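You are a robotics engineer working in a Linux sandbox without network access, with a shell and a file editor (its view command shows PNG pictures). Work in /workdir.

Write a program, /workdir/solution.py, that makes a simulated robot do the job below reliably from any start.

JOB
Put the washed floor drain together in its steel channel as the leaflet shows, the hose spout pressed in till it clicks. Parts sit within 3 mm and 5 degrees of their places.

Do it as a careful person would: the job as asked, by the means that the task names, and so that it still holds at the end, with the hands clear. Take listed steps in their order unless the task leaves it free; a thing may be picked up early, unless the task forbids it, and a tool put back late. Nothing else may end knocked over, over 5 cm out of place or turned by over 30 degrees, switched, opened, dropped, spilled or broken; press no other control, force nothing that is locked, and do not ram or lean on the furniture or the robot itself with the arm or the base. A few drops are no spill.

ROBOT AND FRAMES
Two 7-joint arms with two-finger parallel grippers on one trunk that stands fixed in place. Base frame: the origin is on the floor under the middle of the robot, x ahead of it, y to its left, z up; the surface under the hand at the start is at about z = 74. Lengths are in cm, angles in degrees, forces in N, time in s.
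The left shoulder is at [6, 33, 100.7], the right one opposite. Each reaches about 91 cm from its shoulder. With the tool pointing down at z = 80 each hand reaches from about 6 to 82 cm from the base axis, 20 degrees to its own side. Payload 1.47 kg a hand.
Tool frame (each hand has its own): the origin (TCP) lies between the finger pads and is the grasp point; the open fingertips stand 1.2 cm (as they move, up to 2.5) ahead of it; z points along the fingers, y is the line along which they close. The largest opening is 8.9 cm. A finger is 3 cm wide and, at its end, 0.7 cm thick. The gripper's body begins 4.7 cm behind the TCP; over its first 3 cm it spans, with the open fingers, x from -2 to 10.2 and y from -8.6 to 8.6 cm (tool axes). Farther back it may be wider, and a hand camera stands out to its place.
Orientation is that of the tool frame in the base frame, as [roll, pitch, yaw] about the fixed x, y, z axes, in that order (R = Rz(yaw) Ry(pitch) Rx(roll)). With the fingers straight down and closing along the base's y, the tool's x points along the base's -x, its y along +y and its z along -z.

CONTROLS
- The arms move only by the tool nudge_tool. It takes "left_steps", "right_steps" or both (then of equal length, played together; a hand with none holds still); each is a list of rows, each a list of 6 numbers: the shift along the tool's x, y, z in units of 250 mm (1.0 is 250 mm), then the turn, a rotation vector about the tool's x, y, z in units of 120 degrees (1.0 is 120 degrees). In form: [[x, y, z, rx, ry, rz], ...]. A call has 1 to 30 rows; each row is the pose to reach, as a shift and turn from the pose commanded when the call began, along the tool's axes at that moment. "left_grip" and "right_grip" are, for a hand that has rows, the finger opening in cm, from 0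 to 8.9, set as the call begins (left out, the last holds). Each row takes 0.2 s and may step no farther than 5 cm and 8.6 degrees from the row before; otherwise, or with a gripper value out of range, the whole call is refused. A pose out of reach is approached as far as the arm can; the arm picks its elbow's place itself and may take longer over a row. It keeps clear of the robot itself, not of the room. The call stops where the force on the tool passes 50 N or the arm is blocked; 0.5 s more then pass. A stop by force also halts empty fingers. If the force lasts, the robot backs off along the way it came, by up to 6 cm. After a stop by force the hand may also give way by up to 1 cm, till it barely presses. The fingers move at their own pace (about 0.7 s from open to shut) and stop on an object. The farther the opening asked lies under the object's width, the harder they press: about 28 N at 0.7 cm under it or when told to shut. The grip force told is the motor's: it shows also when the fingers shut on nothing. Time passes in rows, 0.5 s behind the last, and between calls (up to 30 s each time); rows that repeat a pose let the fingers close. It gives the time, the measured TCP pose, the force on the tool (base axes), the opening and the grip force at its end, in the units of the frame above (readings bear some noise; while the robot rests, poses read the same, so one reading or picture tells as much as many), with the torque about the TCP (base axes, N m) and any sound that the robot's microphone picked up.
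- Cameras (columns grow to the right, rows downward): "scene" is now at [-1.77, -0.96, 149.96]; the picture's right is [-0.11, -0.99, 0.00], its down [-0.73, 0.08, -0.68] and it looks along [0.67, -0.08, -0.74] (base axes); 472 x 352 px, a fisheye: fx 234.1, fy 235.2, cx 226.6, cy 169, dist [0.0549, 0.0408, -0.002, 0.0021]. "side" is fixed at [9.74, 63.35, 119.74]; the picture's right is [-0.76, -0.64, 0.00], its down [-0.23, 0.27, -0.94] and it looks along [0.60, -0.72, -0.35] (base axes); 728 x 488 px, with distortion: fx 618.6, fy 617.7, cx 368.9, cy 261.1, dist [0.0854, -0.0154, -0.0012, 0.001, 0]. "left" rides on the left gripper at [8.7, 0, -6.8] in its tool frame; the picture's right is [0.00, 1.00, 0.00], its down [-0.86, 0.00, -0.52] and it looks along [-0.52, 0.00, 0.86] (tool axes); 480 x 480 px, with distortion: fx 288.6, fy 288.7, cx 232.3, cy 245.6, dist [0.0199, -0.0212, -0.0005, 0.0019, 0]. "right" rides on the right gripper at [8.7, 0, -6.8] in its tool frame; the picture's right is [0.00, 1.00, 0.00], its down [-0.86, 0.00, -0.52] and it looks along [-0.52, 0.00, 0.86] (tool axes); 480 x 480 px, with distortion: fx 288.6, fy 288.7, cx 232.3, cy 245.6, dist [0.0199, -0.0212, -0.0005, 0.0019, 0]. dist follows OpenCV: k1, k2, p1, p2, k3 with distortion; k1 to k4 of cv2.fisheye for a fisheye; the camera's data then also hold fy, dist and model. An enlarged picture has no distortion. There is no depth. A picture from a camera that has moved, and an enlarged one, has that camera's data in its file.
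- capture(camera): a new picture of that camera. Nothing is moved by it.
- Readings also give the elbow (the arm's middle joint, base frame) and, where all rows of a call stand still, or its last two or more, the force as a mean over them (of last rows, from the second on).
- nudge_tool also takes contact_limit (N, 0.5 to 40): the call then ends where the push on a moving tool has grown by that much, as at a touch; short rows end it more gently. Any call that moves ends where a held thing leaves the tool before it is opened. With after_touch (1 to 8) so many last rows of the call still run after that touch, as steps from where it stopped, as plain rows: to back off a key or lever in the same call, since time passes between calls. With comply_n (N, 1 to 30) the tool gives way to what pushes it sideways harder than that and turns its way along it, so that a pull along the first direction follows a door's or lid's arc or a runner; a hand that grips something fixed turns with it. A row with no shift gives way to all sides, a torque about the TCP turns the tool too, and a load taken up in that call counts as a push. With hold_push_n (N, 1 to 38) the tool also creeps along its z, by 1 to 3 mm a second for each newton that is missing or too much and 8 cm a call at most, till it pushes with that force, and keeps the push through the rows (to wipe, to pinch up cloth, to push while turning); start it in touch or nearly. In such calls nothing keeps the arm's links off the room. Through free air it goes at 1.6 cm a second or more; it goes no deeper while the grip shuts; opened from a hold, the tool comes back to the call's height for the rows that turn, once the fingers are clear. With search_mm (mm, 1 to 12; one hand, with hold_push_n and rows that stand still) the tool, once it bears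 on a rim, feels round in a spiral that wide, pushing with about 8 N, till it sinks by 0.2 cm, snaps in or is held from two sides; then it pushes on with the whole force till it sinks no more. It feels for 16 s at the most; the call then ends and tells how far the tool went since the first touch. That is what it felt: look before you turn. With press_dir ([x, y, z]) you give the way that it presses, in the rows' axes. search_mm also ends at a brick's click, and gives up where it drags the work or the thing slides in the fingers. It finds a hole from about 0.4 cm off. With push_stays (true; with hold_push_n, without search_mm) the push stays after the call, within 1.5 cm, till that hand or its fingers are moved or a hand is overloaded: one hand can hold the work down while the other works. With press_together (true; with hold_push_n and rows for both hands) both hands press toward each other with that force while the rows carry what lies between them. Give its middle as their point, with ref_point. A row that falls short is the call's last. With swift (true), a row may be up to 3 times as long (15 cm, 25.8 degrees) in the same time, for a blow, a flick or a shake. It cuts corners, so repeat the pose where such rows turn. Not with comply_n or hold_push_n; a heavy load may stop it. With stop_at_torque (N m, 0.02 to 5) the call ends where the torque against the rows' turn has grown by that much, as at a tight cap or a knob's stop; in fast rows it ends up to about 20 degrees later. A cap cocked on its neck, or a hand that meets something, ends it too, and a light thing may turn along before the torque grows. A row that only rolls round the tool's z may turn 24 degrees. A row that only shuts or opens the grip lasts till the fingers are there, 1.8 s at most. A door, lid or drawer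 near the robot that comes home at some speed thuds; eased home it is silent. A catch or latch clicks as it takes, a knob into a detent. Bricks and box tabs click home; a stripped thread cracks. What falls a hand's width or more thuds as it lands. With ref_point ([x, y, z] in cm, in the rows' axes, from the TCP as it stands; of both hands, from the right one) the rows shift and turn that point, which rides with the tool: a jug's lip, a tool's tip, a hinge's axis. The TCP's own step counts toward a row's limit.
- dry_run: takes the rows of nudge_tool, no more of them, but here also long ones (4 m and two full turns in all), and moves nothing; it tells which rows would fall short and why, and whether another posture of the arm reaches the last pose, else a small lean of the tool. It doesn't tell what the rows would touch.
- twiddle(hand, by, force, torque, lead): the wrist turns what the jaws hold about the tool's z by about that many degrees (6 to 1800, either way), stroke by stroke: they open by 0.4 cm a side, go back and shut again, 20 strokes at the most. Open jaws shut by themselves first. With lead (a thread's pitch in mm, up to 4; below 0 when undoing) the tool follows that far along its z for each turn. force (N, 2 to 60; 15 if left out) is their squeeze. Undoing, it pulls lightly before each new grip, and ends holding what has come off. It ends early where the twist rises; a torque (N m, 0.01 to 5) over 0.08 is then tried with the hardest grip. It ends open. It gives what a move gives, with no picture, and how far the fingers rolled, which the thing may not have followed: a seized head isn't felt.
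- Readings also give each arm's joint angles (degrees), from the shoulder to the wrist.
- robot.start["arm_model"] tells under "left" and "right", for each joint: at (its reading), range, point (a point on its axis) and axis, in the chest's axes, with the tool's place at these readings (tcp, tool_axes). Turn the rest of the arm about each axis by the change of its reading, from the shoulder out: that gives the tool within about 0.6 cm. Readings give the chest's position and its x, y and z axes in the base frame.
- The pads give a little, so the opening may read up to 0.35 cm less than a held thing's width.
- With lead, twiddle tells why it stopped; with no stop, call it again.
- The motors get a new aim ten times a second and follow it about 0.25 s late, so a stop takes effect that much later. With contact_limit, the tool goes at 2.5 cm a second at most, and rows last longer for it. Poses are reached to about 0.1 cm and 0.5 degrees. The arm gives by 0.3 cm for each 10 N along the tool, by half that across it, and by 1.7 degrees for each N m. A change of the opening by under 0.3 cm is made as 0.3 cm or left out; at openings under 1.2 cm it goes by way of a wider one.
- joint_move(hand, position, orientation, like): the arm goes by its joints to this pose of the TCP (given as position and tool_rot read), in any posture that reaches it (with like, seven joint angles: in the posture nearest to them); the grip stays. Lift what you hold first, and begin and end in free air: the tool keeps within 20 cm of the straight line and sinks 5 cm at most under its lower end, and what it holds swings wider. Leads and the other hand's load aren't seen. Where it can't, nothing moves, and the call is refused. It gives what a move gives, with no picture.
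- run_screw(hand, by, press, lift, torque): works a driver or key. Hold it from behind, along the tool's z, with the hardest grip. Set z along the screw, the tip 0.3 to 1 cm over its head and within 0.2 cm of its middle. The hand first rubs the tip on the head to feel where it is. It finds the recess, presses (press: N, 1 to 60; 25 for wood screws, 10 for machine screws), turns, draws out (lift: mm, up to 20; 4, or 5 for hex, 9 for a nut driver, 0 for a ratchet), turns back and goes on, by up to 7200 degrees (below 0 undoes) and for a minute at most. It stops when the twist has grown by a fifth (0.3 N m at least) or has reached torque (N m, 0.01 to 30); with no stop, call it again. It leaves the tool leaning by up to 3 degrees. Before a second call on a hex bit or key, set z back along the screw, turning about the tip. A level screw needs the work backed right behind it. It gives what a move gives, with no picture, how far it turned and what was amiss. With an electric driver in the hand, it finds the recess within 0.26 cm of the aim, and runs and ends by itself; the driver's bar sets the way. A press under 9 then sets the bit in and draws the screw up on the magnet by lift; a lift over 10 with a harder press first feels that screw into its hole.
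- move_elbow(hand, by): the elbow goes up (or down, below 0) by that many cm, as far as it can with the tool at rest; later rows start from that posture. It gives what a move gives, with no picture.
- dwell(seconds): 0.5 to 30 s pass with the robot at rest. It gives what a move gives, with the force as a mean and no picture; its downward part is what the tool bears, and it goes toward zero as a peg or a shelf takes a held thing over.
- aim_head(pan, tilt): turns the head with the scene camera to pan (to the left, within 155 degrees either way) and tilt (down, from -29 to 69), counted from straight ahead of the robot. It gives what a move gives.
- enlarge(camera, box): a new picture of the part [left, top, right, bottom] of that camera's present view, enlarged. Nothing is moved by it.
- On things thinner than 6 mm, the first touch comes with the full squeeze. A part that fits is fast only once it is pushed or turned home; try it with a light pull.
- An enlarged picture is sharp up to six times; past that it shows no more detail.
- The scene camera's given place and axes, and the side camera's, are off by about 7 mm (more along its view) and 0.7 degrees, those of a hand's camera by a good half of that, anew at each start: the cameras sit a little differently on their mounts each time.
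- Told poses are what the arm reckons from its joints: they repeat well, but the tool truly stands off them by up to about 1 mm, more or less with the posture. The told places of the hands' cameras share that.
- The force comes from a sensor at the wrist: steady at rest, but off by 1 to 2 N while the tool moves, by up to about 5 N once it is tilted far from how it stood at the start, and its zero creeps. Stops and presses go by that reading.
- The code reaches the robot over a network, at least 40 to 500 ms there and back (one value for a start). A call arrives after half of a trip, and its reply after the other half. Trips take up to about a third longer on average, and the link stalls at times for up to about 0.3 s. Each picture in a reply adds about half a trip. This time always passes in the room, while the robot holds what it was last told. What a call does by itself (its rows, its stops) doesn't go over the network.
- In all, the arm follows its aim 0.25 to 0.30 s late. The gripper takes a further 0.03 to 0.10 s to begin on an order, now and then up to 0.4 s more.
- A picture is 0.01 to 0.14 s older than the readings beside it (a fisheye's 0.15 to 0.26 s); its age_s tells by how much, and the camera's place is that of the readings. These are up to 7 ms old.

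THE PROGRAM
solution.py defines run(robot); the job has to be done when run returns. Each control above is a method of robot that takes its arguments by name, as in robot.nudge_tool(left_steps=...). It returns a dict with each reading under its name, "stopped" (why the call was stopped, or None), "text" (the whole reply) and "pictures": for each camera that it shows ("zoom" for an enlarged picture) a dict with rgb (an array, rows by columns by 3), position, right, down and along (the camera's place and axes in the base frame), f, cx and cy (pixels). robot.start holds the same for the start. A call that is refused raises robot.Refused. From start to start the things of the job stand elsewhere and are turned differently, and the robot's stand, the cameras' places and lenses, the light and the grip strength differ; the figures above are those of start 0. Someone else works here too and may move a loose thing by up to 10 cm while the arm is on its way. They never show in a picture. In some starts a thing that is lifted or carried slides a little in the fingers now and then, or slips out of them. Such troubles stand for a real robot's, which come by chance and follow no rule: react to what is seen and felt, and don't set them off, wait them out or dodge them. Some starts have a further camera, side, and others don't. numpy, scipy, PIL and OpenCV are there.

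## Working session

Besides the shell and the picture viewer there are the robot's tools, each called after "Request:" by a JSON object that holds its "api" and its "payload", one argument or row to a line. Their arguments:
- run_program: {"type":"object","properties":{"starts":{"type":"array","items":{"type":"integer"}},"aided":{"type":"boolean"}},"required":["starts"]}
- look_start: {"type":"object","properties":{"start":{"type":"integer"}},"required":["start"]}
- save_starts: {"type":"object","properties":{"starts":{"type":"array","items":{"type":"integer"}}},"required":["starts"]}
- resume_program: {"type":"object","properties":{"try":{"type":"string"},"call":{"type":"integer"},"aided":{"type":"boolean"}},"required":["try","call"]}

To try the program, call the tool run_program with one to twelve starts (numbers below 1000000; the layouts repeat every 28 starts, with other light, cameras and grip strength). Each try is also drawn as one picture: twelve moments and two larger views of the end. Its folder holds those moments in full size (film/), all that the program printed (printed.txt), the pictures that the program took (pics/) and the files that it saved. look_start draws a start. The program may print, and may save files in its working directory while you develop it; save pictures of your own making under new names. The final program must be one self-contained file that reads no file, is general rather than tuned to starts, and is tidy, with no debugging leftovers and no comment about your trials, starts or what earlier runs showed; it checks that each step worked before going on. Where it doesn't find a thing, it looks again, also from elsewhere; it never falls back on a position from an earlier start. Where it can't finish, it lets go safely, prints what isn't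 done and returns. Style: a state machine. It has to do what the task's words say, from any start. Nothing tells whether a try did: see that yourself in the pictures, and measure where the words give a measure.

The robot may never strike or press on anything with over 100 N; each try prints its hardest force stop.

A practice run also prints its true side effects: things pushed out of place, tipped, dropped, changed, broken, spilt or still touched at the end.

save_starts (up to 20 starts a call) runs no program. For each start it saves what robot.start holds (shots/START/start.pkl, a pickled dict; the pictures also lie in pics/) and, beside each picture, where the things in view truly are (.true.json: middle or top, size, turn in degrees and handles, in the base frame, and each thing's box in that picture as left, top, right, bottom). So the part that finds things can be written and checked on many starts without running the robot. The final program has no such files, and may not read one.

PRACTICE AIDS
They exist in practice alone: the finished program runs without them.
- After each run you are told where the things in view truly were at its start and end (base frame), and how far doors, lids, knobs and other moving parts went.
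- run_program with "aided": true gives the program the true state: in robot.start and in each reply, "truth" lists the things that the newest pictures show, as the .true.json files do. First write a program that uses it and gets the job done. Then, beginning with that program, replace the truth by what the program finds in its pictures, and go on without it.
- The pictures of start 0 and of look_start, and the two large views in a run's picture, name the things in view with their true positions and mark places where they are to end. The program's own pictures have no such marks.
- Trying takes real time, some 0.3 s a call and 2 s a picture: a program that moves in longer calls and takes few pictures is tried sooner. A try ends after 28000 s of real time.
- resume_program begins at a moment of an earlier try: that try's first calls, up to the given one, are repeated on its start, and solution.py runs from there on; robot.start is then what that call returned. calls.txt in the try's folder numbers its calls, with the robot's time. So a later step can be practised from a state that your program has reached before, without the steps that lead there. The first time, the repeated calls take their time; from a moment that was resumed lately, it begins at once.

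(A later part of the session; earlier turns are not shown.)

```bash
cd /workdir; sed -n 695,856p runs/031_start59/log.txt | cut -c1-230
```

```text
  c554 nudge r n4 t1224 [53.83  5.32 87.04] F [-0.3  0.2 -0.8] w 4.84 0.1 q [ 55  34 -22  88  14  60   7] 
  c555 nudge r n3 t1226 [53.82  5.32 90.11] F [-0.5  0.3 -0.9] w 4.84 0.2 q [ 55  32 -22  86  13  64   8] 
    v166 0.57 0.14  | hannel e[ 0.05  0.13 -0.06] tilt 0/0 | grate e[0.08 0.22 0.01] tilt 0/0
CHECK grate real 1336 call 556
  c557 nudge r n5 t1228 [57.6  -0.15 97.19] F [ 0.   0.1 -0.8] w 4.84 0.0 q [ 46  30 -19  78  10  74 -18] 
    v167   | hannel e[ 0.05  0.13 -0.06] tilt 0/0 | grate e[0.08 0.22 0.01] tilt 0/0
  c559 nudge r n8 t1231 [55.95 -0.34 96.93] F [-0.1 -0.1 -0.9] w 4.84 0.2 q [ 41  26 -10  83   5  72 -65] 
  c560 nudge r n8 t1234 [54.52 -0.05 97.36] F [-0.2  0.2 -0.8] w 4.84 0.0 q [  39   23   -6   86    3   71 -102] 
    v168 0.52 0.56  | hannel e[ 0.08  0.17 -0.01] tilt 0/0 | grate e[0.05 0.19 0.  ] tilt 0/0
NEXT_PART grate real 1344 call 561
FIND hose spout real 1344 call 561
  c562 nudge r n9 t1238 [ 64.12 -22.75  92.8 ] F [-0.2  0.1 -0.6] w 4.84 0.1 q [ 24  26 -18  90   9  65 -97] 
  c563 nudge r n8 t1241 [ 64.22 -42.08  89.49] F [-0.1  0.2 -0.9] w 4.84 0.0 q [ 12  29 -26  93  13  61 -92] 
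    v169 J1.85 J0.79 0.51 0.53 0.53 0.15 0.18 0.51 J1.85 J1.85 J1.84 J1.08 J1.36 J1.83  | hannel e[ 0.08  0.17 -0.01] tilt 0/0 |  spout e[ 0.03  0.08 -0.16] tilt 104/103
  c565 nudge r n10 t1247 [ 65.3  -43.67  88.96] F [ 0.   0.  -0.7] w 4.84 0.0 q [ 18  35 -36  88  22  64 -37] 
  c566 move_ r n0 t1248 [ 65.28 -43.7   88.93] F [-0.1  0.2 -0.7] w 4.84 0.1 q [ 11  33 -27  89  15  63 -33] 
  c567 nudge r n9 t1251 [ 66.07 -45.07  89.33] F [-0.1  0.4 -0.9] w 4.84 0.2 q [ 14  36 -33  85  20  65   6] 
  c568 move_ r n0 t1252 [ 66.07 -45.06  89.36] F [-0.2  0.3 -0.9] w 4.84 0.0 q [  6  34 -23  86  14  64  10] 
    v170 0.12 0.10 J1.94 J1.13 J0.72 J0.69 0.52 0.53 0.52 0.52 J1.94 J1.94 J1.94 J1.93  | hannel e[ 0.08  0.17 -0.01] tilt 0/0 |  spout e[ 0.02  0.1  -0.14] tilt 104/103
PLAN hose spout real 1364 call 569
  -> PICK right cost 5.42 grip [0.93 0.   1.3 ] lean 105 w 4.2
PICK hose spout real 1368 call 569
  c570 nudge r n10 t1262 [ 64.33 -44.33  89.75] F [-0.4  0.2 -1.1] w 6.05 0.1 q [ 14  31 -32  91  19  64  59] 
  c571 move_ r n0 t1263 [ 64.32 -44.28  89.74] F [ 0.   0.1 -0.9] w 6.05 0.1 q [  3  29 -18  91  11  62  64] 
    v171 0.55  | hannel e[ 0.08  0.17 -0.01] tilt 0/0 |  spout e[-0.01  0.09 -0.14] tilt 104/103
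  c573 nudge r n20 L6 t1269 [ 64.28 -44.26  79.94] F [-0.4  0.1 -0.9] w 6.05 0.0 q [  2  36 -16  96  14  50  62] 
    v172 0.60  | hannel e[ 0.08  0.17 -0.01] tilt 0/0 |  spout e[ 0.04  0.08 -0.14] tilt 104/103
  c575 nudge r n10 L6 t1272 [ 64.29 -44.29  76.88] F [-0.3  0.1 -0.9] w 6.05 0.1 q [  2  40 -16  96  15  46  61] 
    v173 0.61  | hannel e[ 0.08  0.17 -0.01] tilt 0/0 |  spout e[ 0.06  0.08 -0.13] tilt 104/103
  c577 nudge r n2 t1274 [ 64.39 -44.31  77.01] F [-0.3 -0.3 -1.3] w 6.05 0.3 q [  2  40 -15  96  15  47  61] 
  c578 nudge r n4 t1276 [ 64.4  -44.27  77.03] F [-0.4 -0.1 -0.9] w 4.05 27.6 q [  2  40 -15  96  15  47  61] 
  c579 nudge r n6 L12 t1278 [ 64.38 -44.3   79.03] F [-0.2  0.2 -1.3] w 4.05 27.4 q [  2  37 -16  96  14  49  61] 
  c580 nudge r n7 t1280 [ 64.33 -44.29  89.85] F [-0.3  0.  -1.3] w 4.05 27.2 q [  3  29 -18  91  11  62  64] 
INSPECT hose spout real 1386 call 580
  -> HAND_OVER right cost 5.52 grip [ 0.   -0.    3.72] lean 0 w 4.2
    v174 0.61  | hannel e[ 0.08  0.17 -0.01] tilt 0/0 |  spout e[ 0.09  0.08 -0.08] tilt 103/103
HAND_OVER hose spout real 1388 call 581
  c582 nudge r n10 t1284 [ 59.95 -29.89  91.97] F [-0.3 -0.1 -0.7] w 3.23 0.0 q [  2  21 -10  98  29  71  62] row 8 (right hand): the held thing left the tool; the commanded pose is now the measured o heard: thud
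  TROUBLE the hose spout has slipped out of the fingers
RECOVER hose spout real 1392 call 582
  c583 nudge r n9 t1287 [50.79 -5.45 93.22] F [-0.5  0.3 -0.8] w 3.23 0.0 q [ 38  22  -1  93 -13  78  92] 
  c584 nudge r n9 t1290 [ 38.76  13.96 100.69] F [ 0.1  0.2 -1.1] w 3.23 0.0 q [ 67  24   6  88 -46  84 114] 
    v175 0.46 0.64 0.63 J1.56 J1.78 J1.78 0.63  | hannel e[ 0.13  0.03 -0.05] tilt 0/0
  c586 nudge r n8 t1294 [ 46.47   4.27 101.48] F [-0.3  0.  -0.9] w 3.23 0.1 q [ 51  19   0  86 -20  82 127] 
  c587 nudge r n8 t1296 [ 51.99  -2.45 104.82] F [-0.5 -0.2 -1.2] w 3.23 0.0 q [ 39  15  -6  85   2  80 138] 
    v176 0.59 0.59 J1.73 J1.73 0.59 0.61  | hannel e[ 0.09  0.05 -0.02] tilt 0/0
FIND hose spout real 1402 call 588
SEARCH hose spout real 1402 call 588
  c589 nudge r n10 t1301 [ 54.91 -10.16  91.84] F [ 0.1  0.4 -0.9] w 3.23 0.0 q [ 48  31  -9  90 -36  83 127] 
    v177 0.12 0.11 0.08 0.06 J0.39 J0.31 J0.14 J0.11  | hannel e[ 0.09  0.05 -0.02] tilt 0/0
SEARCH hose spout real 1407 call 590
  c591 nudge r n10 t1308 [ 48.   -37.91 102.06] F [-0.1  0.2 -1.1] w 3.23 0.0 q [ 19  -6 -18 114 -15  80  48] 
  c592 nudge r n10 t1310 [ 29.93 -49.95 107.95] F [-0.3 -0.1 -0.8] w 3.23 0.1 q [ 12 -60 -32 139 -25  81  -9] 
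  c593 move_ r n0 t1312 [ 30.   -49.93 107.95] F [-0.5  0.3 -1. ] w 3.23 0.1 q [-21 -49 -14 140  -3  75 -31] 
  c594 nudge l n11 t1315 [ 55.46  31.77 112.97] F [0.3 0.2 0.5] w 2.2 0.1 q [-12   0  13  92   0  83   2] 
  c595 nudge l n11 t1318 [ 61.42   5.01 104.78] F [0.  0.1 0.4] w 2.2 0.1 q [ 15  33  21  60 -11  89  33] 
    v178 J1.35 J1.28 J1.35 J1.26 J0.97 J1.23 J0.97 J1.32 J1.28 J1.13 J1.04 J1.32 J1.20 J1.12  | hannel e[ 0.09  0.05 -0.02] tilt 0/0 |  spout e[-20.35  53.53  11.28] tilt 26/103
FIND hose spout real 1423 call 596
  c597 nudge l n3 t1326 [ 57.69   5.44 101.53] F [0.1 0.1 0.6] w 2.2 0.0 q [11 23 22 80 -9 78 33] 
    v179 0.35 0.28 0.28 0.29 0.31 0.34 J1.25 J1.09 J1.10 J1.06 J1.09 J1.25  | hannel e[ 0.09  0.05 -0.02] tilt 0/0 |  spout e[-20.62  53.52  11.05] tilt 26/103
  c599 nudge l n8 t1331 [ 56.32   3.98 101.08] F [ 0.  -0.1  0.6] w 2.2 0.1 q [  6  24  32  82 -13  78 -13] 
  c600 nudge l n8 t1334 [ 55.37   3.13 101.25] F [0.2 0.2 0.3] w 2.2 0.0 q [  2  24  37  83 -15  78 -50] 
    v180 0.23 0.23 0.15 0.20 J0.65 J0.65 J0.52 J0.63  | hannel e[ 0.09  0.05 -0.02] tilt 0/0
SEARCH hose spout real 1436 call 601
TAKE_STOCK hose spout real 1436 call 601
  c602 nudge l n9 t1338 [ 47.82   2.05 107.63] F [0.1 0.6 0.6] w 8.89 0.0 q [ 11  -2  34 106 -24  66  13] 
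  c603 nudge l n9 t1341 [ 41.96   4.   112.04] F [0.1 0.6 0.5] w 8.89 0.1 q [ 11 -27  31 126 -13  50  48] 
  c604 move_ l n0 t1342 [ 41.99   3.99 112.02] F [0.2 0.7 0.5] w 8.89 0.1 q [ 19 -25  25 126 -18  52  52] 
    v181   | hannel e[ 0.09  0.05 -0.02] tilt 0/0 | seal e[-0.01  0.05 -0.07] tilt 0/0 | r trap e[ 0.09  0.05 -0.14] tilt 0/0 | p tube e[-0.01  0.05 -0.11] tilt 0/0 | basket e[-0.01 -0.05 -0.21] tilt 0/0 | r comb e[-0.03  0.03 -0.
  c606 nudge l n10 t1345 [ 43.7   33.25 110.12] F [0.1 0.6 0.2] w 8.89 0.1 q [ 13 -34  -4 132 -18  66  17] 
  c607 nudge l n9 t1348 [ 29.96  49.86 108.05] F [0.1 0.4 0.7] w 8.89 0.0 q [  5 -57 -28 139 -20  79 -13] 
  c608 move_ l n0 t1350 [ 29.96  49.82 108.03] F [0.2 0.  0.7] w 8.89 0.0 q [-29 -48  -9 140   2  75 -36] 
  c609 nudge r n10 t1353 [ 45.58 -25.34 110.94] F [-0.7  0.2 -1.2] w 8.89 0.0 q [-15 -35  26 130   2  60  11] 
  c610 move_ r n0 t1354 [ 45.57 -25.44 110.98] F [-0.7  0.4 -1.3] w 8.89 0.0 q [ -6 -33  19 130  -4  60  16] 
  c611 nudge r n9 t1357 [ 41.91  -3.98 111.98] F [-0.2  0.1 -1. ] w 8.89 0.0 q [ -2 -32  41 127  -3  50  41] 
  c612 move_ r n0 t1358 [ 41.94  -4.01 111.98] F [-0.5 -0.1 -1. ] w 8.89 0.0 q [ 21 -25  24 126 -19  52  54] 
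    v182 0.34 0.19 0.30 0.19 0.33 0.17 0.30 J0.82 J0.79 J0.79 J0.80 J0.79 J0.68 J0.72  | hannel e[ 0.09  0.05 -0.02] tilt 0/0 | seal e[-0.01  0.05 -0.07] tilt 0/0 | r trap e[ 0.09  0.05 -0.14] tilt 0/0 | p tube e[-0.01  0.05 -0.11
  c614 nudge r n9 t1370 [ 62.   -13.95 110.84] F [-0.6  0.  -1. ] w 8.89 0.2 q [ 12   6  10  94 -10  60  25] 
    v183   | hannel e[ 0.09  0.05 -0.02] tilt 0/0 | seal e[-0.01  0.05 -0.07] tilt 0/0 | r trap e[ 0.09  0.05 -0.14] tilt 0/0 | p tube e[-0.01  0.05 -0.11] tilt 0/0 | basket e[-0.01 -0.05 -0.21] tilt 0/0 | r comb e[-0.03  0.03 -0.
  c616 nudge r n10 t1373 [ 49.34 -40.43 112.1 ] F [-0.6  0.  -1.3] w 8.89 0.1 q [ -1 -20  -6 116  -5  68  -5] 
  c617 nudge r n9 t1376 [ 30.02 -49.98 108.07] F [-0.5  0.1 -1. ] w 8.89 0.0 q [ -9 -51 -21 140 -11  76 -23] 
  c618 move_ r n0 t1377 [ 30.04 -50.   108.07] F [-0.5  0.  -1. ] w 8.89 0.1 q [-30 -47  -8 140   2  75 -37] 
  c619 nudge l n10 t1380 [ 54.12  34.37 112.83] F [0.  0.3 0.7] w 8.89 0.0 q [-20 -14  17 110   1  65  -2] 
  c620 nudge l n9 t1383 [ 61.95  14.02 111.01] F [0.  0.4 0.8] w 8.89 0.0 q [ -8   7  31  93 -14  61  28] 
    v184 0.73 0.21 0.28 0.36 0.14 J0.99 J1.50 J1.85 J0.86  | eaflet e[-2.52  0.05 -0.  ] tilt 63/0 | hannel e[ 0.09  0.05 -0.02] tilt 0/0 | seal e[-0.01  0.05 -0.07] tilt 0/0 | r trap e[ 0.09  0.05 -0.14] tilt 0/0 | p tube e[-0.01
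FIND hose spout real 1479 call 621
  c622 nudge l n10 t1390 [ 49.2   40.56 111.27] F [-0.3  0.1  0.6] w 8.89 0.1 q [-24 -19  15 116  -2  68  -8] 
  c623 nudge l n9 t1392 [ 30.09  50.   108.14] F [0.1 0.1 0.6] w 8.89 0.0 q [-28 -47 -10 140   2  75 -36] 
  c624 move_ l n0 t1394 [ 30.12  50.   108.15] F [0.1 0.2 0.5] w 8.89 0.0 q [-28 -47  -9 140   2  75 -36] 
  c625 nudge r n13 t1397 [ 54.88 -53.53 107.84] F [-0.7  0.5 -1. ] w 8.89 0.1 q [-36   1  10 101   8  67  54] 
  c626 nudge r n12 t1400 [ 74.61 -47.26  92.13] F [-0.5 -0.2 -1.3] w 8.89 0.0 q [-19  41   7  70   7  59 133] 
    v185 0.13 0.16 0.42 0.13 J0.91 J1.33 J1.97 J1.00  | hannel e[ 0.09  0.05 -0.02] tilt 0/0 |  spout e[ 0.    0.13 -0.06] tilt 104/103
  c628 nudge r n9 t1404 [ 71.37 -38.51  90.61] F [-0.6  0.4 -1.2] w 8.89 0.2 q [  1  38   2  76 -24  66 118] 
  c629 nudge r n9 t1407 [ 70.94 -32.76  89.74] F [-0.4  0.8 -1.1] w 8.89 0.0 q [ 14  39   0  82 -50  68 112] 
    v186 0.46 0.15 0.10 0.12 J2.03 J1.01 J0.72 J0.90  | hannel e[ 0.09  0.05 -0.02] tilt 0/0 |  spout e[ 0.05  0.14 -0.12] tilt 104/103
PLAN hose spout real 1496 call 630
  -> PICK right cost 5.92 grip [-0.84  0.    1.07] lean 120 w 4.2
PICK hose spout real 1499 call 630
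  c631 nudge r n8 t1415 [ 74.53 -46.83  89.74] F [-0.7  0.2 -0.9] w 6.01 0.0 q [-18  41  13  74 -24  55  54] 
    v187 0.54  | hannel e[ 0.09  0.05 -0.02] tilt 0/0 |  spout e[ 0.07  0.14 -0.12] tilt 104/103
  c633 nudge r n20 L6 t1420 [ 74.37 -46.89  79.86] F [-0.6  0.3 -1.1] w 6.01 0.1 q [-18  48  12  79 -28  44  58] 
    v188 0.53  | hannel e[ 0.09  0.05 -0.02] tilt 0/0 |  spout e[ 0.09  0.13 -0.12] tilt 104/103
  c635 nudge r n10 L6 t1423 [ 74.5  -46.94  76.97] F [-0.4  0.1 -1. ] w 6.01 0.0 q [-17  51  11  78 -29  42  59] 
    v189 0.56  | hannel e[ 0.09  0.05 -0.02] tilt 0/0 |  spout e[ 0.09  0.13 -0.12] tilt 104/103
  c637 nudge r n4 t1426 [ 74.51 -46.92  76.98] F [-0.6  0.4 -1. ] w 4.05 27.5 q [-17  52  11  78 -29  42  59] 
  c638 nudge r n6 L12 t1428 [ 74.51 -46.9   78.94] F [-0.5  0.4 -1.6] w 4.05 27.4 q [-17  50  11  78 -28  44  58] 
  c639 nudge r n7 t1430 [ 74.59 -46.9   89.8 ] F [-0.3  0.5 -1.4] w 4.05 27.7 q [-17  42  13  73 -24  56  54] 
INSPECT hose spout real 1516 call 639
  -> HAND_OVER right cost 6.03 grip [ 0.   -0.    3.72] lean 0 w 4.2
    v190 0.59  | hannel e[ 0.09  0.05 -0.02] tilt 0/0 |  spout e[ 0.15  0.13 -0.03] tilt 103/103
HAND_OVER hose spout real 1518 call 640
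  c641 nudge r n12 t1434 [ 70.83 -29.94  93.67] F [-0.4  0.6 -1. ] w 3.23 0.1 q [-19  32  29  86 -20  57  22] row 10 (right hand): the held thing left the tool; the commanded pose is now the measured  heard: thud
  TROUBLE the hose spout has slipped out of the fingers
RECOVER hose spout real 1521 call 641
  c642 nudge r n10 t1437 [56.26 -3.83 95.57] F [-0.3  0.3 -1.2] w 3.23 0.1 q [ 15  20  28  99 -40  65  69] 
  c643 nudge r n9 t1440 [ 36.85   9.54 100.77] F [-0.2  0.6 -1. ] w 3.23 0.1 q [ 36   7  36 112 -54  70 111] 
    v191 0.45 0.36 0.62 J1.55 J1.21 J1.76 0.62  | hannel e[ 0.15  0.07 -0.02] tilt 0/0
  c645 nudge r n9 t1444 [ 45.32   2.32 101.26] F [-0.7  0.3 -1.1] w 3.23 0.0 q [ 26  12  28  98 -28  77 126] 
  c646 nudge r n9 t1447 [ 51.96  -2.42 104.85] F [-0.4  0.3 -1.2] w 3.23 0.1 q [ 13  16  24  85  -6  80 143] 
    v192 0.60 0.59 J1.74 J1.74 0.60 0.60  | hannel e[ 0.08  0.06 -0.01] tilt 0/0
FIND hose spout real 1533 call 647
SEARCH hose spout real 1533 call 647
  c648 nudge r n7 t1451 [ 62.89 -18.31 101.07] F [-0.4  0.6 -0.9] w 3.23 0.1 q [  1  16  14  91   2  65 144] 
  c649 nudge r n7 t1454 [ 66.86 -33.19  99.08] F [-0.5  0.3 -1. ] w 3.23 0.0 q [ -8  17   6  96   8  55 144] 
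    v193 0.19 0.24 0.21 0.18 J0.72 J0.83 J0.87 J0.54  | hannel e[ 0.08  0.06 -0.01] tilt 0/0
SEARCH hose spout real 1539 call 650
  c651 nudge r n13 t1459 [ 46.94 -48.26 108.12] F [-0.3  0.2 -0.7] w 3.23 0.1 q [-22 -18  -2 120   8  66  42] 
  c652 nudge r n12 t1462 [ 30.01 -49.95 107.95] F [-0.1  0.1 -1.1] w 3.23 0.1 q [-14 -50 -18 140  -7  75 -27] 
  c653 move_ r n0 t1464 [ 30.   -49.97 108.05] F [-0.6  0.2 -1. ] w 3.23 0.1 q [-22 -48 -14 140  -3  75 -31] 
  c654 nudge l n10 t1467 [ 47.37  33.66 108.97] F [0.  0.1 0.4] w 8.89 0.0 q [-34 -19  26 115  11  77  52] 
  c655 nudge l n9 t1469 [ 51.74  12.14 105.01] F [-0.2 -0.1  0.8] w 8.89 0.0 q [-22   7  50  98  -5  78 133] 
    v194 J1.51 J1.46 J1.53 J1.50 J1.35 J1.20 J1.44 J1.18 J1.20 J1.11 J1.07 J1.12 J1.14 J0.79  | hannel e[ 0.08  0.06 -0.01] tilt 0/0 |  spout e[-38.54  26.63   9.92] tilt 140/103
FIND hose spout real 1554 call 656
  c657 nudge l n7 t1478 [ 56.41  -2.31 100.06] F [-0.1 -0.2  0.4] w 8.89 0.0 q [  7  36  43  71 -24  82 168] 
  c658 move_ l n0 t1480 [ 56.38  -2.27 100.07] F [-0.1 -0.2  0.6] w 8.89 0.1 q [ 10  34  38  71 -20  82 166] 
    v195 0.34 0.22 0.27 0.23 0.17 0.28 J1.22 J1.02 J1.15 J1.14 J0.87 J0.94  | hannel e[ 0.08  0.06 -0.01] tilt 0/0 |  spout e[-38.21  24.91   9.49] tilt 55/103
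  c660 nudge l n8 t1484 [52.92 -8.24 94.21] F [-0.5  0.1  0.7] w 8.89 0.0 q [ 31  44  33  65 -44  91 141] 
  c661 move_ l n0 t1486 [52.85 -8.35 94.24] F [-0.3 -0.2  0.8] w 8.89 0.0 q [ 36  42  23  66 -38  88 138] 
  c662 nudge l n8 t1488 [ 49.11 -13.79  95.03] F [-0.3  0.3  0.7] w 8.89 0.1 q [ 51  46  20  62 -55  95 119] 
    v196 0.21 0.17 0.16 0.17 J0.73 J0.65 J0.72 J0.62  | hannel e[ 0.08  0.06 -0.01] tilt 0/0
SEARCH hose spout real 1569 call 663
TAKE_STOCK hose spout real 1569 call 663
  c664 nudge l n12 t1493 [ 57.02  18.76 108.01] F [-0.3  0.2  0.5] w 8.89 0.0 q [  9   0  16 105 -28  66  59] 
  c665 nudge l n12 t1496 [ 44.08  45.93 112.12] F [-0.5  0.2  0.8] w 8.89 0.0 q [ -4 -45 -11 145 -16  40  14] 
  c666 move_ l n0 t1497 [ 44.09  45.92 112.13] F [-0.6  0.3  0.7] w 8.89 0.1 q [ -4 -45 -11 145 -16  40  14] 
    v197   | hannel e[ 0.08  0.06 -0.01] tilt 0/0 | seal e[-0.02  0.05 -0.06] tilt 0/0 | r trap e[ 0.08  0.06 -0.13] tilt 0/0 | p tube e[-0.02  0.06 -0.1 ] tilt 0/0 | basket e[-0.02 -0.04 -0.2 ] tilt 0/0 | r comb e[-0.04  0.03 -0.
  c668 nudge l n7 t1500 [ 29.98  50.03 108.01] F [-0.4  0.   0.6] w 8.89 0.0 q [ -2 -54 -25 140 -15  77 -19] 
  c669 move_ l n0 t1502 [ 30.    49.98 107.98] F [-0.3  0.1  0.4] w 8.89 0.0 q [-28 -48 -10 140   2  74 -36] 
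  c670 nudge r n7 t1504 [ 43.96 -46.12 112.05] F [-0.4  0.3 -1.2] w 8.89 0.0 q [-23 -44   4 146   4  38  -2] 
    v198 0.54 0.20 0.19 0.14 0.17 0.15 J1.30 J1.81 J2.30 J1.11 J0.62 J0.63 J0.73 J0.61  | hannel e[ 0.08  0.06 -0.01] tilt 0/0 | seal e[-0.02  0.05 -0.06] tilt 0/0 | r trap e[ 0.08  0.06 -0.13] tilt 0/0 | p tube e[-0.02  0.06 -0.1
FIND hose spout real 1584 call 671
  c672 nudge r n10 t1514 [ 72.28 -40.05 107.74] F [-0.3  0.4 -0.5] w 8.89 0.1 q [-18  14  14  95 -13  39  20] 
  c673 nudge r n10 t1516 [ 85.48 -27.91  88.14] F [-0.6  0.2 -0.9] w 8.89 0.0 q [  2  55   7  59 -24  40  34] 
    v199 0.14 0.18 0.53 0.14 J0.94 J1.29 J2.12 J0.86  | hannel e[ 0.08  0.06 -0.01] tilt 0/0 |  spout e[ 0.05  0.1  -0.06] tilt 104/103
  c675 nudge r n12 t1521 [ 84.44 -40.7   89.83] F [-0.3  0.3 -0.8] w 8.89 0.0 q [-38  67  51  57  -8  44 -62] 
  c676 move_ r n0 t1523 [ 84.46 -40.66  89.84] F [-0.3  0.2 -0.8] w 8.89 0.1 q [-27  59  26  56  24  46 -76] 
    v200 0.51 0.16 0.13 0.12 J2.19 J1.16 J0.91 J0.91  | hannel e[ 0.08  0.06 -0.01] tilt 0/0 |  spout e[ 0.08  0.09 -0.07] tilt 104/103
PLAN hose spout real 1597 call 677
  TROUBLE there is no way to take the hose spout
RECOVER hose spout real 1598 call 677
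  c678 nudge r n13 t1529 [71.84 -6.33 95.7 ] F [-0.6 -0.1 -1.7] w 8.89 0.0 q [  2  45  26  62   2  65 -78] 
  c679 nudge r n12 t1533 [ 48.38  10.35 105.08] F [-0.2  0.4 -1. ] w 8.89 0.2 q [ 26  31  30  65 -15  88 -82] 
```

```bash
cd /workdir; sed -n 72,130p runs/031_start67/log.txt | cut -c1-230; echo ======; sed -n 780,875p runs/031_start64/log.txt | cut -c1-230
```

```text
  c66 move_ r n0 t174 [ 29.99 -50.01 108.  ] F [ 0.3  0.6 -0.5] w 8.89 0.0 q [-26 -48 -11 140   0  75 -34] 
  c67 nudge l n7 t178 [ 46.43  40.97 100.63] F [-0.1  0.2 -0.2] w 8.89 0.0 q [ -7 -12  -1 123  -7  70 -39] 
  c68 nudge l n7 t180 [52.93 27.39 90.58] F [ 0.   0.2 -0.1] w 8.89 0.1 q [  3  12   9 112 -14  68 -42] 
    v14 0.62 0.09 0.24 0.17 0.12 0.20 J2.46 J0.91 J1.84 J1.95 J1.40 J1.72  | hannel e[ 0.05  0.02 -0.01] tilt 0/0 | seal e[-0.01  0.06 -0.04] tilt 0/0
  c70 nudge l n10 t184 [52.37 27.44 89.98] F [ 0.1  0.3 -0.5] w 8.89 0.1 q [  3  11   4 114   1  65   9] 
  c71 nudge l n10 t187 [52.92 27.58 90.44] F [-0.1  0.1 -0.4] w 8.89 0.2 q [  2  10  -1 115  15  63  53] 
    v15 0.64 0.64 0.30 0.27 J2.47 J2.47 J1.86 J1.85  | hannel e[ 0.05  0.02 -0.01] tilt 0/0 | seal e[-0.01  0.05 -0.03] tilt 0/0
PLAN seal real 255 call 72
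  -> PICK left cost 0.48 grip [ 0.   -2.18  3.4 ] lean 0 w 1.4
PICK seal real 256 call 72
  c73 nudge l n7 t192 [53.89 25.73 90.18] F [-0.1  0.2 -0.3] w 3.15 0.1 q [  6   7   2 120   0  53  39] 
    v16 0.69  | hannel e[ 0.05  0.02 -0.01] tilt 0/0 | seal e[-0.01  0.02 -0.03] tilt 0/0
  c75 nudge l n20 L6 t197 [54.03 25.57 80.35] F [-0.1  0.1  0. ] w 3.15 0.1 q [  7  17   2 124  -1  38  39] 
    v17 0.65  | hannel e[ 0.05  0.02 -0.01] tilt 0/0 | seal e[-0.02  0.04 -0.04] tilt 0/0
  c77 nudge l n11 L6 t201 [53.9  25.64 77.27] F [ 0.2 -0.1 -0.3] w 3.15 0.1 q [  6  21   2 125  -1  34  38] 
    v18 0.60  | hannel e[ 0.05  0.02 -0.01] tilt 0/0 | seal e[-0.02  0.06 -0.04] tilt 0/0
  c79 nudge l n2 t202 [53.9  25.72 77.31] F [ 0.   0.1 -0.5] w 3.15 0.0 q [  7  21   2 126  -1  33  39] 
  c80 nudge l n4 t204 [53.9  25.72 77.31] F [-0.1  0.2 -0.4] w 1.33 24.6 q [  7  21   2 126  -1  33  39] 
  c81 nudge l n6 L12 t206 [53.89 25.72 79.31] F [ 0.   0.  -0.7] w 1.33 24.8 q [  7  18   2 126  -1  36  39] 
  c82 nudge l n7 t208 [53.94 25.69 88.92] F [-0.5  0.4 -0.7] w 0.35 0.1 q [  7   8   2 121   0  50  39] row 6 (left hand): the held thing left the tool; the commanded pose is now the measured on
  TROUBLE the seal has slipped out of the fingers
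RECOVER seal real 276 call 82
  c83 nudge l n12 t211 [ 41.43  -1.82 100.61] F [ 0.2 -0.2 -0.5] w 0.35 0.1 q [ 35  -4  25 125 -51  58 103] 
    v19 0.29 0.54 0.54 J1.23 J2.11 J2.11 0.54  | hannel e[ 0.12  0.01 -0.02] tilt 0/0
  c85 nudge l n11 t216 [ 46.38  10.52 103.27] F [-0.1  0.2 -0.5] w 0.35 0.0 q [ 23 -12   9 122  -8  60 114] 
  c86 nudge l n10 t218 [ 50.32  16.81 111.32] F [-0.1 -0.1 -0.6] w 0.35 0.1 q [ 17 -17  -5 119  24  60 122] 
    v20 0.32 0.26 0.50 J1.98 J1.25 J2.07 0.51 0.52  | hannel e[0.11 0.02 0.01] tilt 0/0
FIND seal real 289 call 87
SEARCH seal real 289 call 87
  c88 nudge l n8 t223 [49.69 32.8  99.01] F [ 0.  -0.1 -0.4] w 0.35 0.0 q [  8 -12 -13 128  13  58 109] 
    v21 J0.76 J1.05 J0.82 0.19 0.35 0.22 0.27 J0.76 J1.05 J0.82 J0.99 J1.26 J0.84 J1.23  | hannel e[0.11 0.02 0.01] tilt 0/0 | seal e[0.99 2.4  0.5 ] tilt 138/180
FIND seal real 297 call 89
  c90 nudge l n5 t229 [54.17 26.87 89.41] F [ 0.  -0.3 -0.7] w 0.35 0.1 q [ 11   6 -14 127  42  49  73] 
    v22 J0.87 J1.79 0.41 0.39 0.17 0.24 0.12 0.24 J1.69 J1.69 J1.18 J1.13 J1.19 J0.91  | hannel e[0.11 0.02 0.01] tilt 0/0 | seal e[ 0.07  0.05 -0.04] tilt 180/180
  c92 nudge l n11 t236 [50.58 17.17 89.23] F [ 0.1 -0.2 -0.8] w 0.35 0.1 q [ 18   7  -5 122  21  54  35] 
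  c93 nudge l n11 t239 [47.25 10.1  89.95] F [ 0.   0.1 -0.5] w 0.35 0.0 q [ 25   9   4 117  -1  60  -2] 
  c94 nudge l n10 t242 [45.1   3.95 92.16] F [ 0.2  0.1 -0.4] w 0.35 0.1 q [ 32  11  12 112 -20  66 -37] 
  c95 nudge l n10 t244 [43.53 -1.42 91.13] F [ 0.1  0.2 -0.5] w 0.35 0.0 q [ 41  15  14 111 -36  66 -61] 
    v23 0.47 0.21 0.11 J2.00 J1.24 J0.64 0.46 0.47 0.14 0.14 J2.00 J2.01 J0.91 J0.90  | hannel e[0.11 0.02 0.01] tilt 0/0 | seal e[ 0.05  0.06 -0.04] tilt 180/180
PLAN seal real 324 call 96
  TROUBLE there is no way to take the seal
RECOVER seal real 325 call 96
  c97 nudge l n8 t250 [ 54.12  -0.06 107.93] F [ 0.1  0.  -0.5] w 0.35 0.0 q [  28   17   14   80  -19   79 -105] 
    v24 0.28 0.49 0.50 J1.55 J2.20 J2.21 0.50  | hannel e[ 0.1   0.04 -0.02] tilt 0/0 | seal e[ 0.05  0.06 -0.04] tilt 180/180
  c99 nudge l n9 t254 [ 52.7   14.88 105.32] F [ 0.2 -0.1 -0.6] w 0.35 0.1 q [   7    1    4  104   23   74 -102] 
  c100 nudge l n8 t256 [ 53.12  23.6  107.5 ] F [ 0.  -0.5 -0.6] w 0.35 0.1 q [ -1  -8  -6 118  47  70 -99] 
    v25 0.54 0.55 J2.38 J2.38 0.55 0.51  | hannel e[0.05 0.01 0.01] tilt 0/0 | seal e[ 0.05  0.06 -0.04] tilt 180/180
FIND seal real 336 call 101
  c102 nudge l n9 t262 [46.97 10.98 94.55] F [ 0.3  0.2 -0.6] w 0.35 0.0 q [ 15   4  13 114   1  67 -78] 
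  c103 nudge l n9 t265 [43.42 -1.48 91.12] F [ 0.2 -0.1 -0.3] w 0.35 0.0 q [ 35  15  22 111 -38  67 -60] 
    v26 0.23 0.22 0.53 J1.24 J1.28 J2.22  | hannel e[0.05 0.01 0.01] tilt 0/0 | seal e[ 0.04  0.06 -0.04] tilt 180/180
  c105 nudge l n13 t270 [50.79 10.45 90.42] F [ 0.5  0.2 -0.5] w 0.35 0.1 q [ 22  19   9 102 -12  72 -16] 
  c106 nudge l n12 t273 [56.47 20.55 92.04] F [-0.1 -0.1 -0.3] w 0.35 0.0 q [11 22 -2 95 13 77 25] 
  c107 nudge l n12 t276 [61.19 29.52 91.1 ] F [-0.1 -0.2 -0.4] w 0.35 0.1 q [  3  28 -12  91  33  78  54] 
    v27 0.49 0.18 0.20 J2.20 J0.76 J1.34  | hannel e[0.05 0.01 0.01] tilt 0/0 | seal e[ 0.05  0.05 -0.04] tilt 180/180
PLAN seal real 354 call 108
  TROUBLE there is no way to take the seal
RECOVER seal real 354 call 108
  c109 nudge l n9 t281 [53.4   7.27 92.81] F [ 0.2  0.  -0.3] w 0.35 0.1 q [41 29 -9 83 -9 84 89] 
======
  c628 nudge r n7 t1508 [ 76.06 -23.92  89.82] F [-1.4 -2.4 -0.9] w 2.21 0.1 q [ 22  46  -4  71 -48  63 103] 
    v171 0.60 J2.12  | hannel e[-0.   -0.08 -0.09] tilt 0/0 | grate e[ 0.05 -0.1  -0.11] tilt 0/0
  c630 nudge r n9 t1511 [ 73.65 -37.41  91.04] F [-0.3 -1.4 -0.7] w 2.21 0.1 q [ -4  41   4  69 -12  65 106] 
  c631 nudge r n9 t1514 [ 74.14 -47.84 100.39] F [-1.  -2.8  0.2] w 2.21 0.1 q [-27  36  11  69  23  64 108] 
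    v172 0.56 J2.08  | hannel e[-0.   -0.08 -0.09] tilt 0/0 | grate e[-0.   -0.02 -0.03] tilt 0/0
PLAN grate real 1542 call 632
  -> PICK right cost 1.51 grip [ 0.57 -0.57  3.38] lean 22 w 4
PICK grate real 1545 call 632
  c633 nudge r n12 t1521 [ 79.67 -43.03  93.77] F [-1.  -2.4  0.2] w 5.81 0.0 q [-20  46  16  62  -2  55  55] 
  c634 nudge r n11 t1524 [ 83.37 -37.23  90.19] F [-1.  -2.9  0. ] w 5.81 0.3 q [-12  53  17  58 -20  49  15] 
    v173 0.59  | hannel e[-0.   -0.08 -0.09] tilt 0/0 | grate e[ 0.    0.04 -0.03] tilt 0/0
  c636 nudge r n20 L6 t1529 [ 83.39 -37.04  80.33] F [-1.2 -2.8  0.1] w 5.81 0.0 q [-11  60  14  61 -22  40  17] 
    v174 0.58  | hannel e[-0.   -0.08 -0.09] tilt 0/0 | grate e[ 0.03  0.05 -0.03] tilt 0/0
  c638 nudge r n10 L6 t1532 [ 83.46 -37.12  77.35] F [-1.  -2.7  0. ] w 5.81 0.0 q [-12  64  16  59 -25  38  18] 
    v175 0.56  | hannel e[-0.   -0.08 -0.09] tilt 0/0 | grate e[ 0.    0.06 -0.03] tilt 0/0
  c640 nudge r n4 t1535 [ 83.46 -37.12  77.37] F [-1.6 -3.   0.7] w 3.84 22.5 q [-12  64  16  59 -25  38  18] 
  c641 nudge r n6 L12 t1537 [ 83.48 -37.15  79.38] F [-1.1 -2.7  0.1] w 3.0 0.0 q [-12  62  16  60 -24  40  18] row 6 (right hand): the held thing left the tool; the commanded pose is now the measured o
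  TROUBLE the grate has slipped out of the fingers
RECOVER grate real 1561 call 641
  c642 nudge r n6 t1538 [ 83.52 -37.14  81.06] F [-1.2 -3.   0.9] w 3.0 0.2 q [-12  60  17  60 -24  41  17] row 1 (right hand): the held thing left the tool; the commanded pose is now the measured o
  TROUBLE the right hand was held up
RECOVER grate real 1562 call 642
  c643 nudge r n5 t1540 [ 83.64 -37.16  88.77] F [-1.  -2.6 -0.6] w 3.0 0.0 q [-12  55  18  56 -22  49  15] 
  c644 nudge r n13 t1544 [ 67.45 -17.16 104.78] F [-0.2 -1.1 -0.6] w 3.0 0.0 q [ 9 37 10 52 -6 91 92] 
    v176 0.24 0.20 0.43 J0.83 J0.96 J1.56 0.43  | hannel e[ 0.03 -0.11 -0.11] tilt 0/0
  c646 nudge r n7 t1548 [ 59.25 -10.07 104.28] F [-1.5 -2.8 -0.8] w 3.0 0.1 q [ 25  11  11  98 -37  66  96] 
  c647 nudge r n7 t1550 [ 48.55  -5.35 100.7 ] F [-2.  -4.2  0.3] w 3.0 0.2 q [ 29  -8  15 130 -54  46  95] 
    v177 0.44 0.45 J1.50 J1.51 0.45 0.47  | hannel e[-0.01 -0.07 -0.14] tilt 0/0
FIND grate real 1572 call 648
SEARCH grate real 1572 call 648
  c649 nudge r n11 t1555 [ 64.03 -25.54  99.86] F [-1.6 -3.2 -0.1] w 3.0 0.1 q [ 14   4   0 120 -58  36  87] 
    v178 0.60 J2.09 J2.09  | hannel e[-0.01 -0.07 -0.14] tilt 0/0 | grate e[-0.02 -0.14 -0.11] tilt 0/0
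FIND grate real 1576 call 650
  c651 nudge r n6 t1558 [ 72.73 -26.36  89.62] F [-1.9 -2.9 -0.8] w 3.0 0.1 q [ 16  31  -2  96 -59  44 101] 
    v179 0.61 J2.12  | hannel e[-0.01 -0.07 -0.14] tilt 0/0 | grate e[-0.03 -0.11 -0.11] tilt 0/0
  c653 nudge r n10 t1562 [ 72.37 -40.8   92.  ] F [-0.6 -1.4 -0.3] w 3.0 0.0 q [ -6  34   4  82 -16  56 105] 
  c654 nudge r n10 t1564 [ 74.15 -47.88 100.33] F [-1.  -3.   0.5] w 3.0 0.2 q [-28  36  12  68  22  64 108] 
    v180 0.58 J2.10  | hannel e[-0.01 -0.07 -0.14] tilt 0/0 | grate e[-0.08 -0.05 -0.05] tilt 0/0
PLAN grate real 1583 call 655
  -> PICK right cost 2.03 grip [ 0.77 -0.21  3.38] lean 22 w 4
PICK grate real 1585 call 655
  c656 nudge r n9 t1570 [ 77.85 -45.16  96.76] F [-0.6 -2.8 -0.2] w 5.81 0.0 q [-27  44  20  62   9  60  63] 
  c657 nudge r n9 t1573 [ 81.07 -41.66  93.07] F [-0.7 -2.7 -0.1] w 5.81 0.0 q [-24  52  25  57  -4  56  18] 
  c658 nudge r n9 t1576 [ 83.51 -37.58  90.03] F [-1.  -2.5  0.3] w 5.81 0.0 q [-18  59  28  50 -16  55 -22] 
    v181 0.61  | hannel e[-0.01 -0.07 -0.14] tilt 0/0 | grate e[-0.08 -0.   -0.04] tilt 0/0
  c660 nudge r n20 L6 t1581 [ 83.43 -37.57  80.31] F [-0.9 -2.7  0. ] w 5.81 0.0 q [-20  65  28  56 -19  44 -21] 
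    v182 0.57  | hannel e[-0.01 -0.07 -0.14] tilt 0/0 | grate e[-0.1   0.01 -0.04] tilt 0/0
  c662 nudge r n10 L6 t1584 [ 83.5  -37.67  77.44] F [-1.3 -2.6  0.4] w 5.81 0.1 q [-20  68  27  55 -20  42 -21] 
    v183 0.57  | hannel e[-0.01 -0.07 -0.14] tilt 0/0 | grate e[-0.07  0.02 -0.04] tilt 0/0
  c664 nudge r n2 t1585 [ 83.48 -37.52  77.3 ] F [-1.3 -2.5  0.1] w 5.81 0.0 q [-19  68  27  55 -20  42 -21] 
  c665 nudge r n4 t1587 [ 83.48 -37.51  77.3 ] F [-0.8 -2.6  0. ] w 3.84 23.6 q [-19  68  27  55 -20  42 -21] 
  c666 nudge r n6 L12 t1589 [ 83.43 -37.57  79.26] F [-1.3 -2.7 -2.8] w 3.84 23.6 q [-20  66  27  56 -19  43 -21] 
  c667 nudge r n7 t1591 [ 83.45 -37.52  85.68] F [-1.1 -2.6  0.3] w 3.0 0.1 q [-20  61  28  54 -18  49 -21] row 4 (right hand): the held thing left the tool; the commanded pose is now the measured o
  TROUBLE the grate has slipped out of the fingers
RECOVER grate real 1604 call 667
  c668 nudge r n3 t1592 [ 83.43 -37.48  88.65] F [-1.4 -2.4  0.2] w 3.0 0.1 q [-19  59  28  52 -17  53 -21] 
  c669 nudge r n10 t1595 [ 75.53 -18.01  97.15] F [-1.  -2.2 -0.2] w 3.0 0.0 q [ -4  46  32  58 -30  71 -56] 
  c670 nudge r n10 t1598 [ 61.99  -6.11 107.75] F [-1. -2. -1.] w 3.0 0.0 q [  7  33  40  62 -35  91 -94] 
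    v184 0.26 0.43 J0.94 J1.56 0.43  | hannel e[ 0.01 -0.05 -0.11] tilt 0/0
  c672 nudge r n9 t1602 [ 56.53 -13.96 100.8 ] F [-0.1 -1.4  0. ] w 3.0 0.1 q [-37  11  52 106  19  61 -92] 
  c673 nudge r n8 t1604 [ 56.83 -25.06 100.61] F [-1.  -2.8  0.3] w 3.0 0.1 q [ -49   -6   43  126   59   54 -101] 
    v185 0.23 0.44 J0.94 J1.53 0.44 0.47  | hannel e[-0.03 -0.03 -0.06] tilt 0/0
FIND grate real 1614 call 674
SEARCH grate real 1614 call 674
  c675 nudge r n10 t1609 [ 63.87 -49.06  99.81] F [-1.6 -4.2  0.6] w 3.0 0.0 q [-58  11  35 114  49  39 -88] 
    v186 0.55 J2.01 J2.01  | hannel e[-0.03 -0.03 -0.06] tilt 0/0 | grate e[-0.01  0.09 -0.11] tilt 0/0
FIND grate real 1617 call 676
  c677 nudge r n4 t1612 [ 69.54 -45.89  93.4 ] F [-1.4 -4.3  0.6] w 3.0 0.1 q [-48  25  35 108  44  28 -85] 
  c678 move_ r n0 t1613 [ 69.56 -45.94  93.44] F [-1.3 -3.9  0.4] w 3.0 0.1 q [-33  22  17 107  55  32 -91] 
    v187 0.57 J1.98  | hannel e[-0.03 -0.03 -0.06] tilt 0/0 | grate e[-0.04  0.06 -0.11] tilt 0/0
  c680 nudge r n12 t1617 [ 77.   -37.01  92.03] F [-1.5 -3.4  0.4] w 3.0 0.1 q [ -14   36   11   83   10   40 -111] 
  c681 nudge r n12 t1620 [ 83.02 -30.07  93.36] F [-1.5 -2.7 -0.6] w 3.0 0.1 q [   5   48    1   62  -25   48 -131] 
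    v188 0.57 J1.77  | hannel e[-0.03 -0.03 -0.06] tilt 0/0 | grate e[-0.04  0.05 -0.08] tilt 0/0
PLAN grate real 1626 call 682
  -> PICK right cost 2.19 grip [ 0.28 -1.03  3.25] lean 30 w 4
PICK grate real 1628 call 682
  c683 nudge r n11 t1627 [ 83.27 -32.39  92.26] F [-1.6 -2.6 -0.5] w 5.81 0.1 q [ 12  49 -13  63 -12  45 -71] 
  c684 nudge r n11 t1630 [ 83.37 -34.78  90.86] F [-1.5 -3.  -0.5] w 5.81 0.1 q [ 17  53 -24  62   0  44 -10] 
  c685 nudge r n10 t1632 [ 83.44 -36.67  89.99] F [-1.4 -2.7 -0.8] w 5.81 0.1 q [ 20  56 -34  61  10  45  38] 
  c686 move_ r n0 t1634 [ 83.45 -36.67  89.99] F [-1.7 -2.7 -0.5] w 5.81 0.1 q [ 18  56 -31  61   7  45  40] 
    v189 0.57  | hannel e[-0.03 -0.03 -0.06] tilt 0/0 | grate e[-0.01  0.03 -0.08] tilt 0/0
  c688 nudge r n20 L6 t1639 [ 83.44 -36.68  80.25] F [-1.1 -2.3 -0.7] w 5.81 0.0 q [ 18  63 -29  63   7  35  42] 
    v190 0.56  | hannel e[-0.03 -0.03 -0.06] tilt 0/0 | grate e[-0.    0.05 -0.08] tilt 0/0
  c690 nudge r n11 L6 t1642 [ 83.56 -36.71  77.13] F [-1.4 -2.5 -0.5] w 5.81 0.0 q [ 17  67 -28  62   8  33  43] 
    v191 0.51  | hannel e[-0.03 -0.03 -0.06] tilt 0/0 | grate e[ 0.    0.04 -0.07] tilt 0/0
  c692 nudge r n2 t1644 [ 83.42 -36.7   77.23] F [-1.5 -2.7 -1. ] w 5.81 0.0 q [ 17  66 -29  62   8  33  43] 
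  c693 nudge r n4 t1646 [ 83.41 -36.66  77.19] F [-1.8 -2.1 -0.8] w 3.89 23.4 q [ 18  67 -29  62   8  33  44] 
  c694 nudge r n6 L12 t1648 [ 83.41 -36.66  79.16] F [-1.7 -2.6 -3.9] w 3.89 23.8 q [ 18  64 -29  63   7  35  43] 
  c695 nudge r n3 t1649 [ 83.36 -36.65  84.58] F [-1.2 -2.8 -3.8] w 3.89 24.0 q [ 18  59 -30  63   7  40  42] 
  DROP grate [  4.01 -32.88   8.41]
  c696 nudge r n4 t1651 [ 83.37 -36.66  84.57] F [-1.6 -2.7 -0.8] w 5.83 0.1 q [ 18  59 -30  63   7  40  42] 
  c697 nudge r n4 t1653 [ 83.37 -36.65  84.57] F [-1.7 -2.8 -1. ] w 3.05 0.0 q [ 18  59 -30  63   7  40  42] 
  TROUBLE the grate has slipped out of the fingers
RECOVER grate real 1650 call 697
  c698 nudge r n4 t1654 [ 83.31 -36.76  88.72] F [-1.8 -2.9 -0.6] w 3.05 0.1 q [ 18  56 -30  62   6  44  41] 
  c699 nudge r n12 t1657 [ 67.39 -17.16 104.81] F [-0.7 -1.  -0.6] w 3.05 0.1 q [ 28  38 -27  53  17  92  82] 
```

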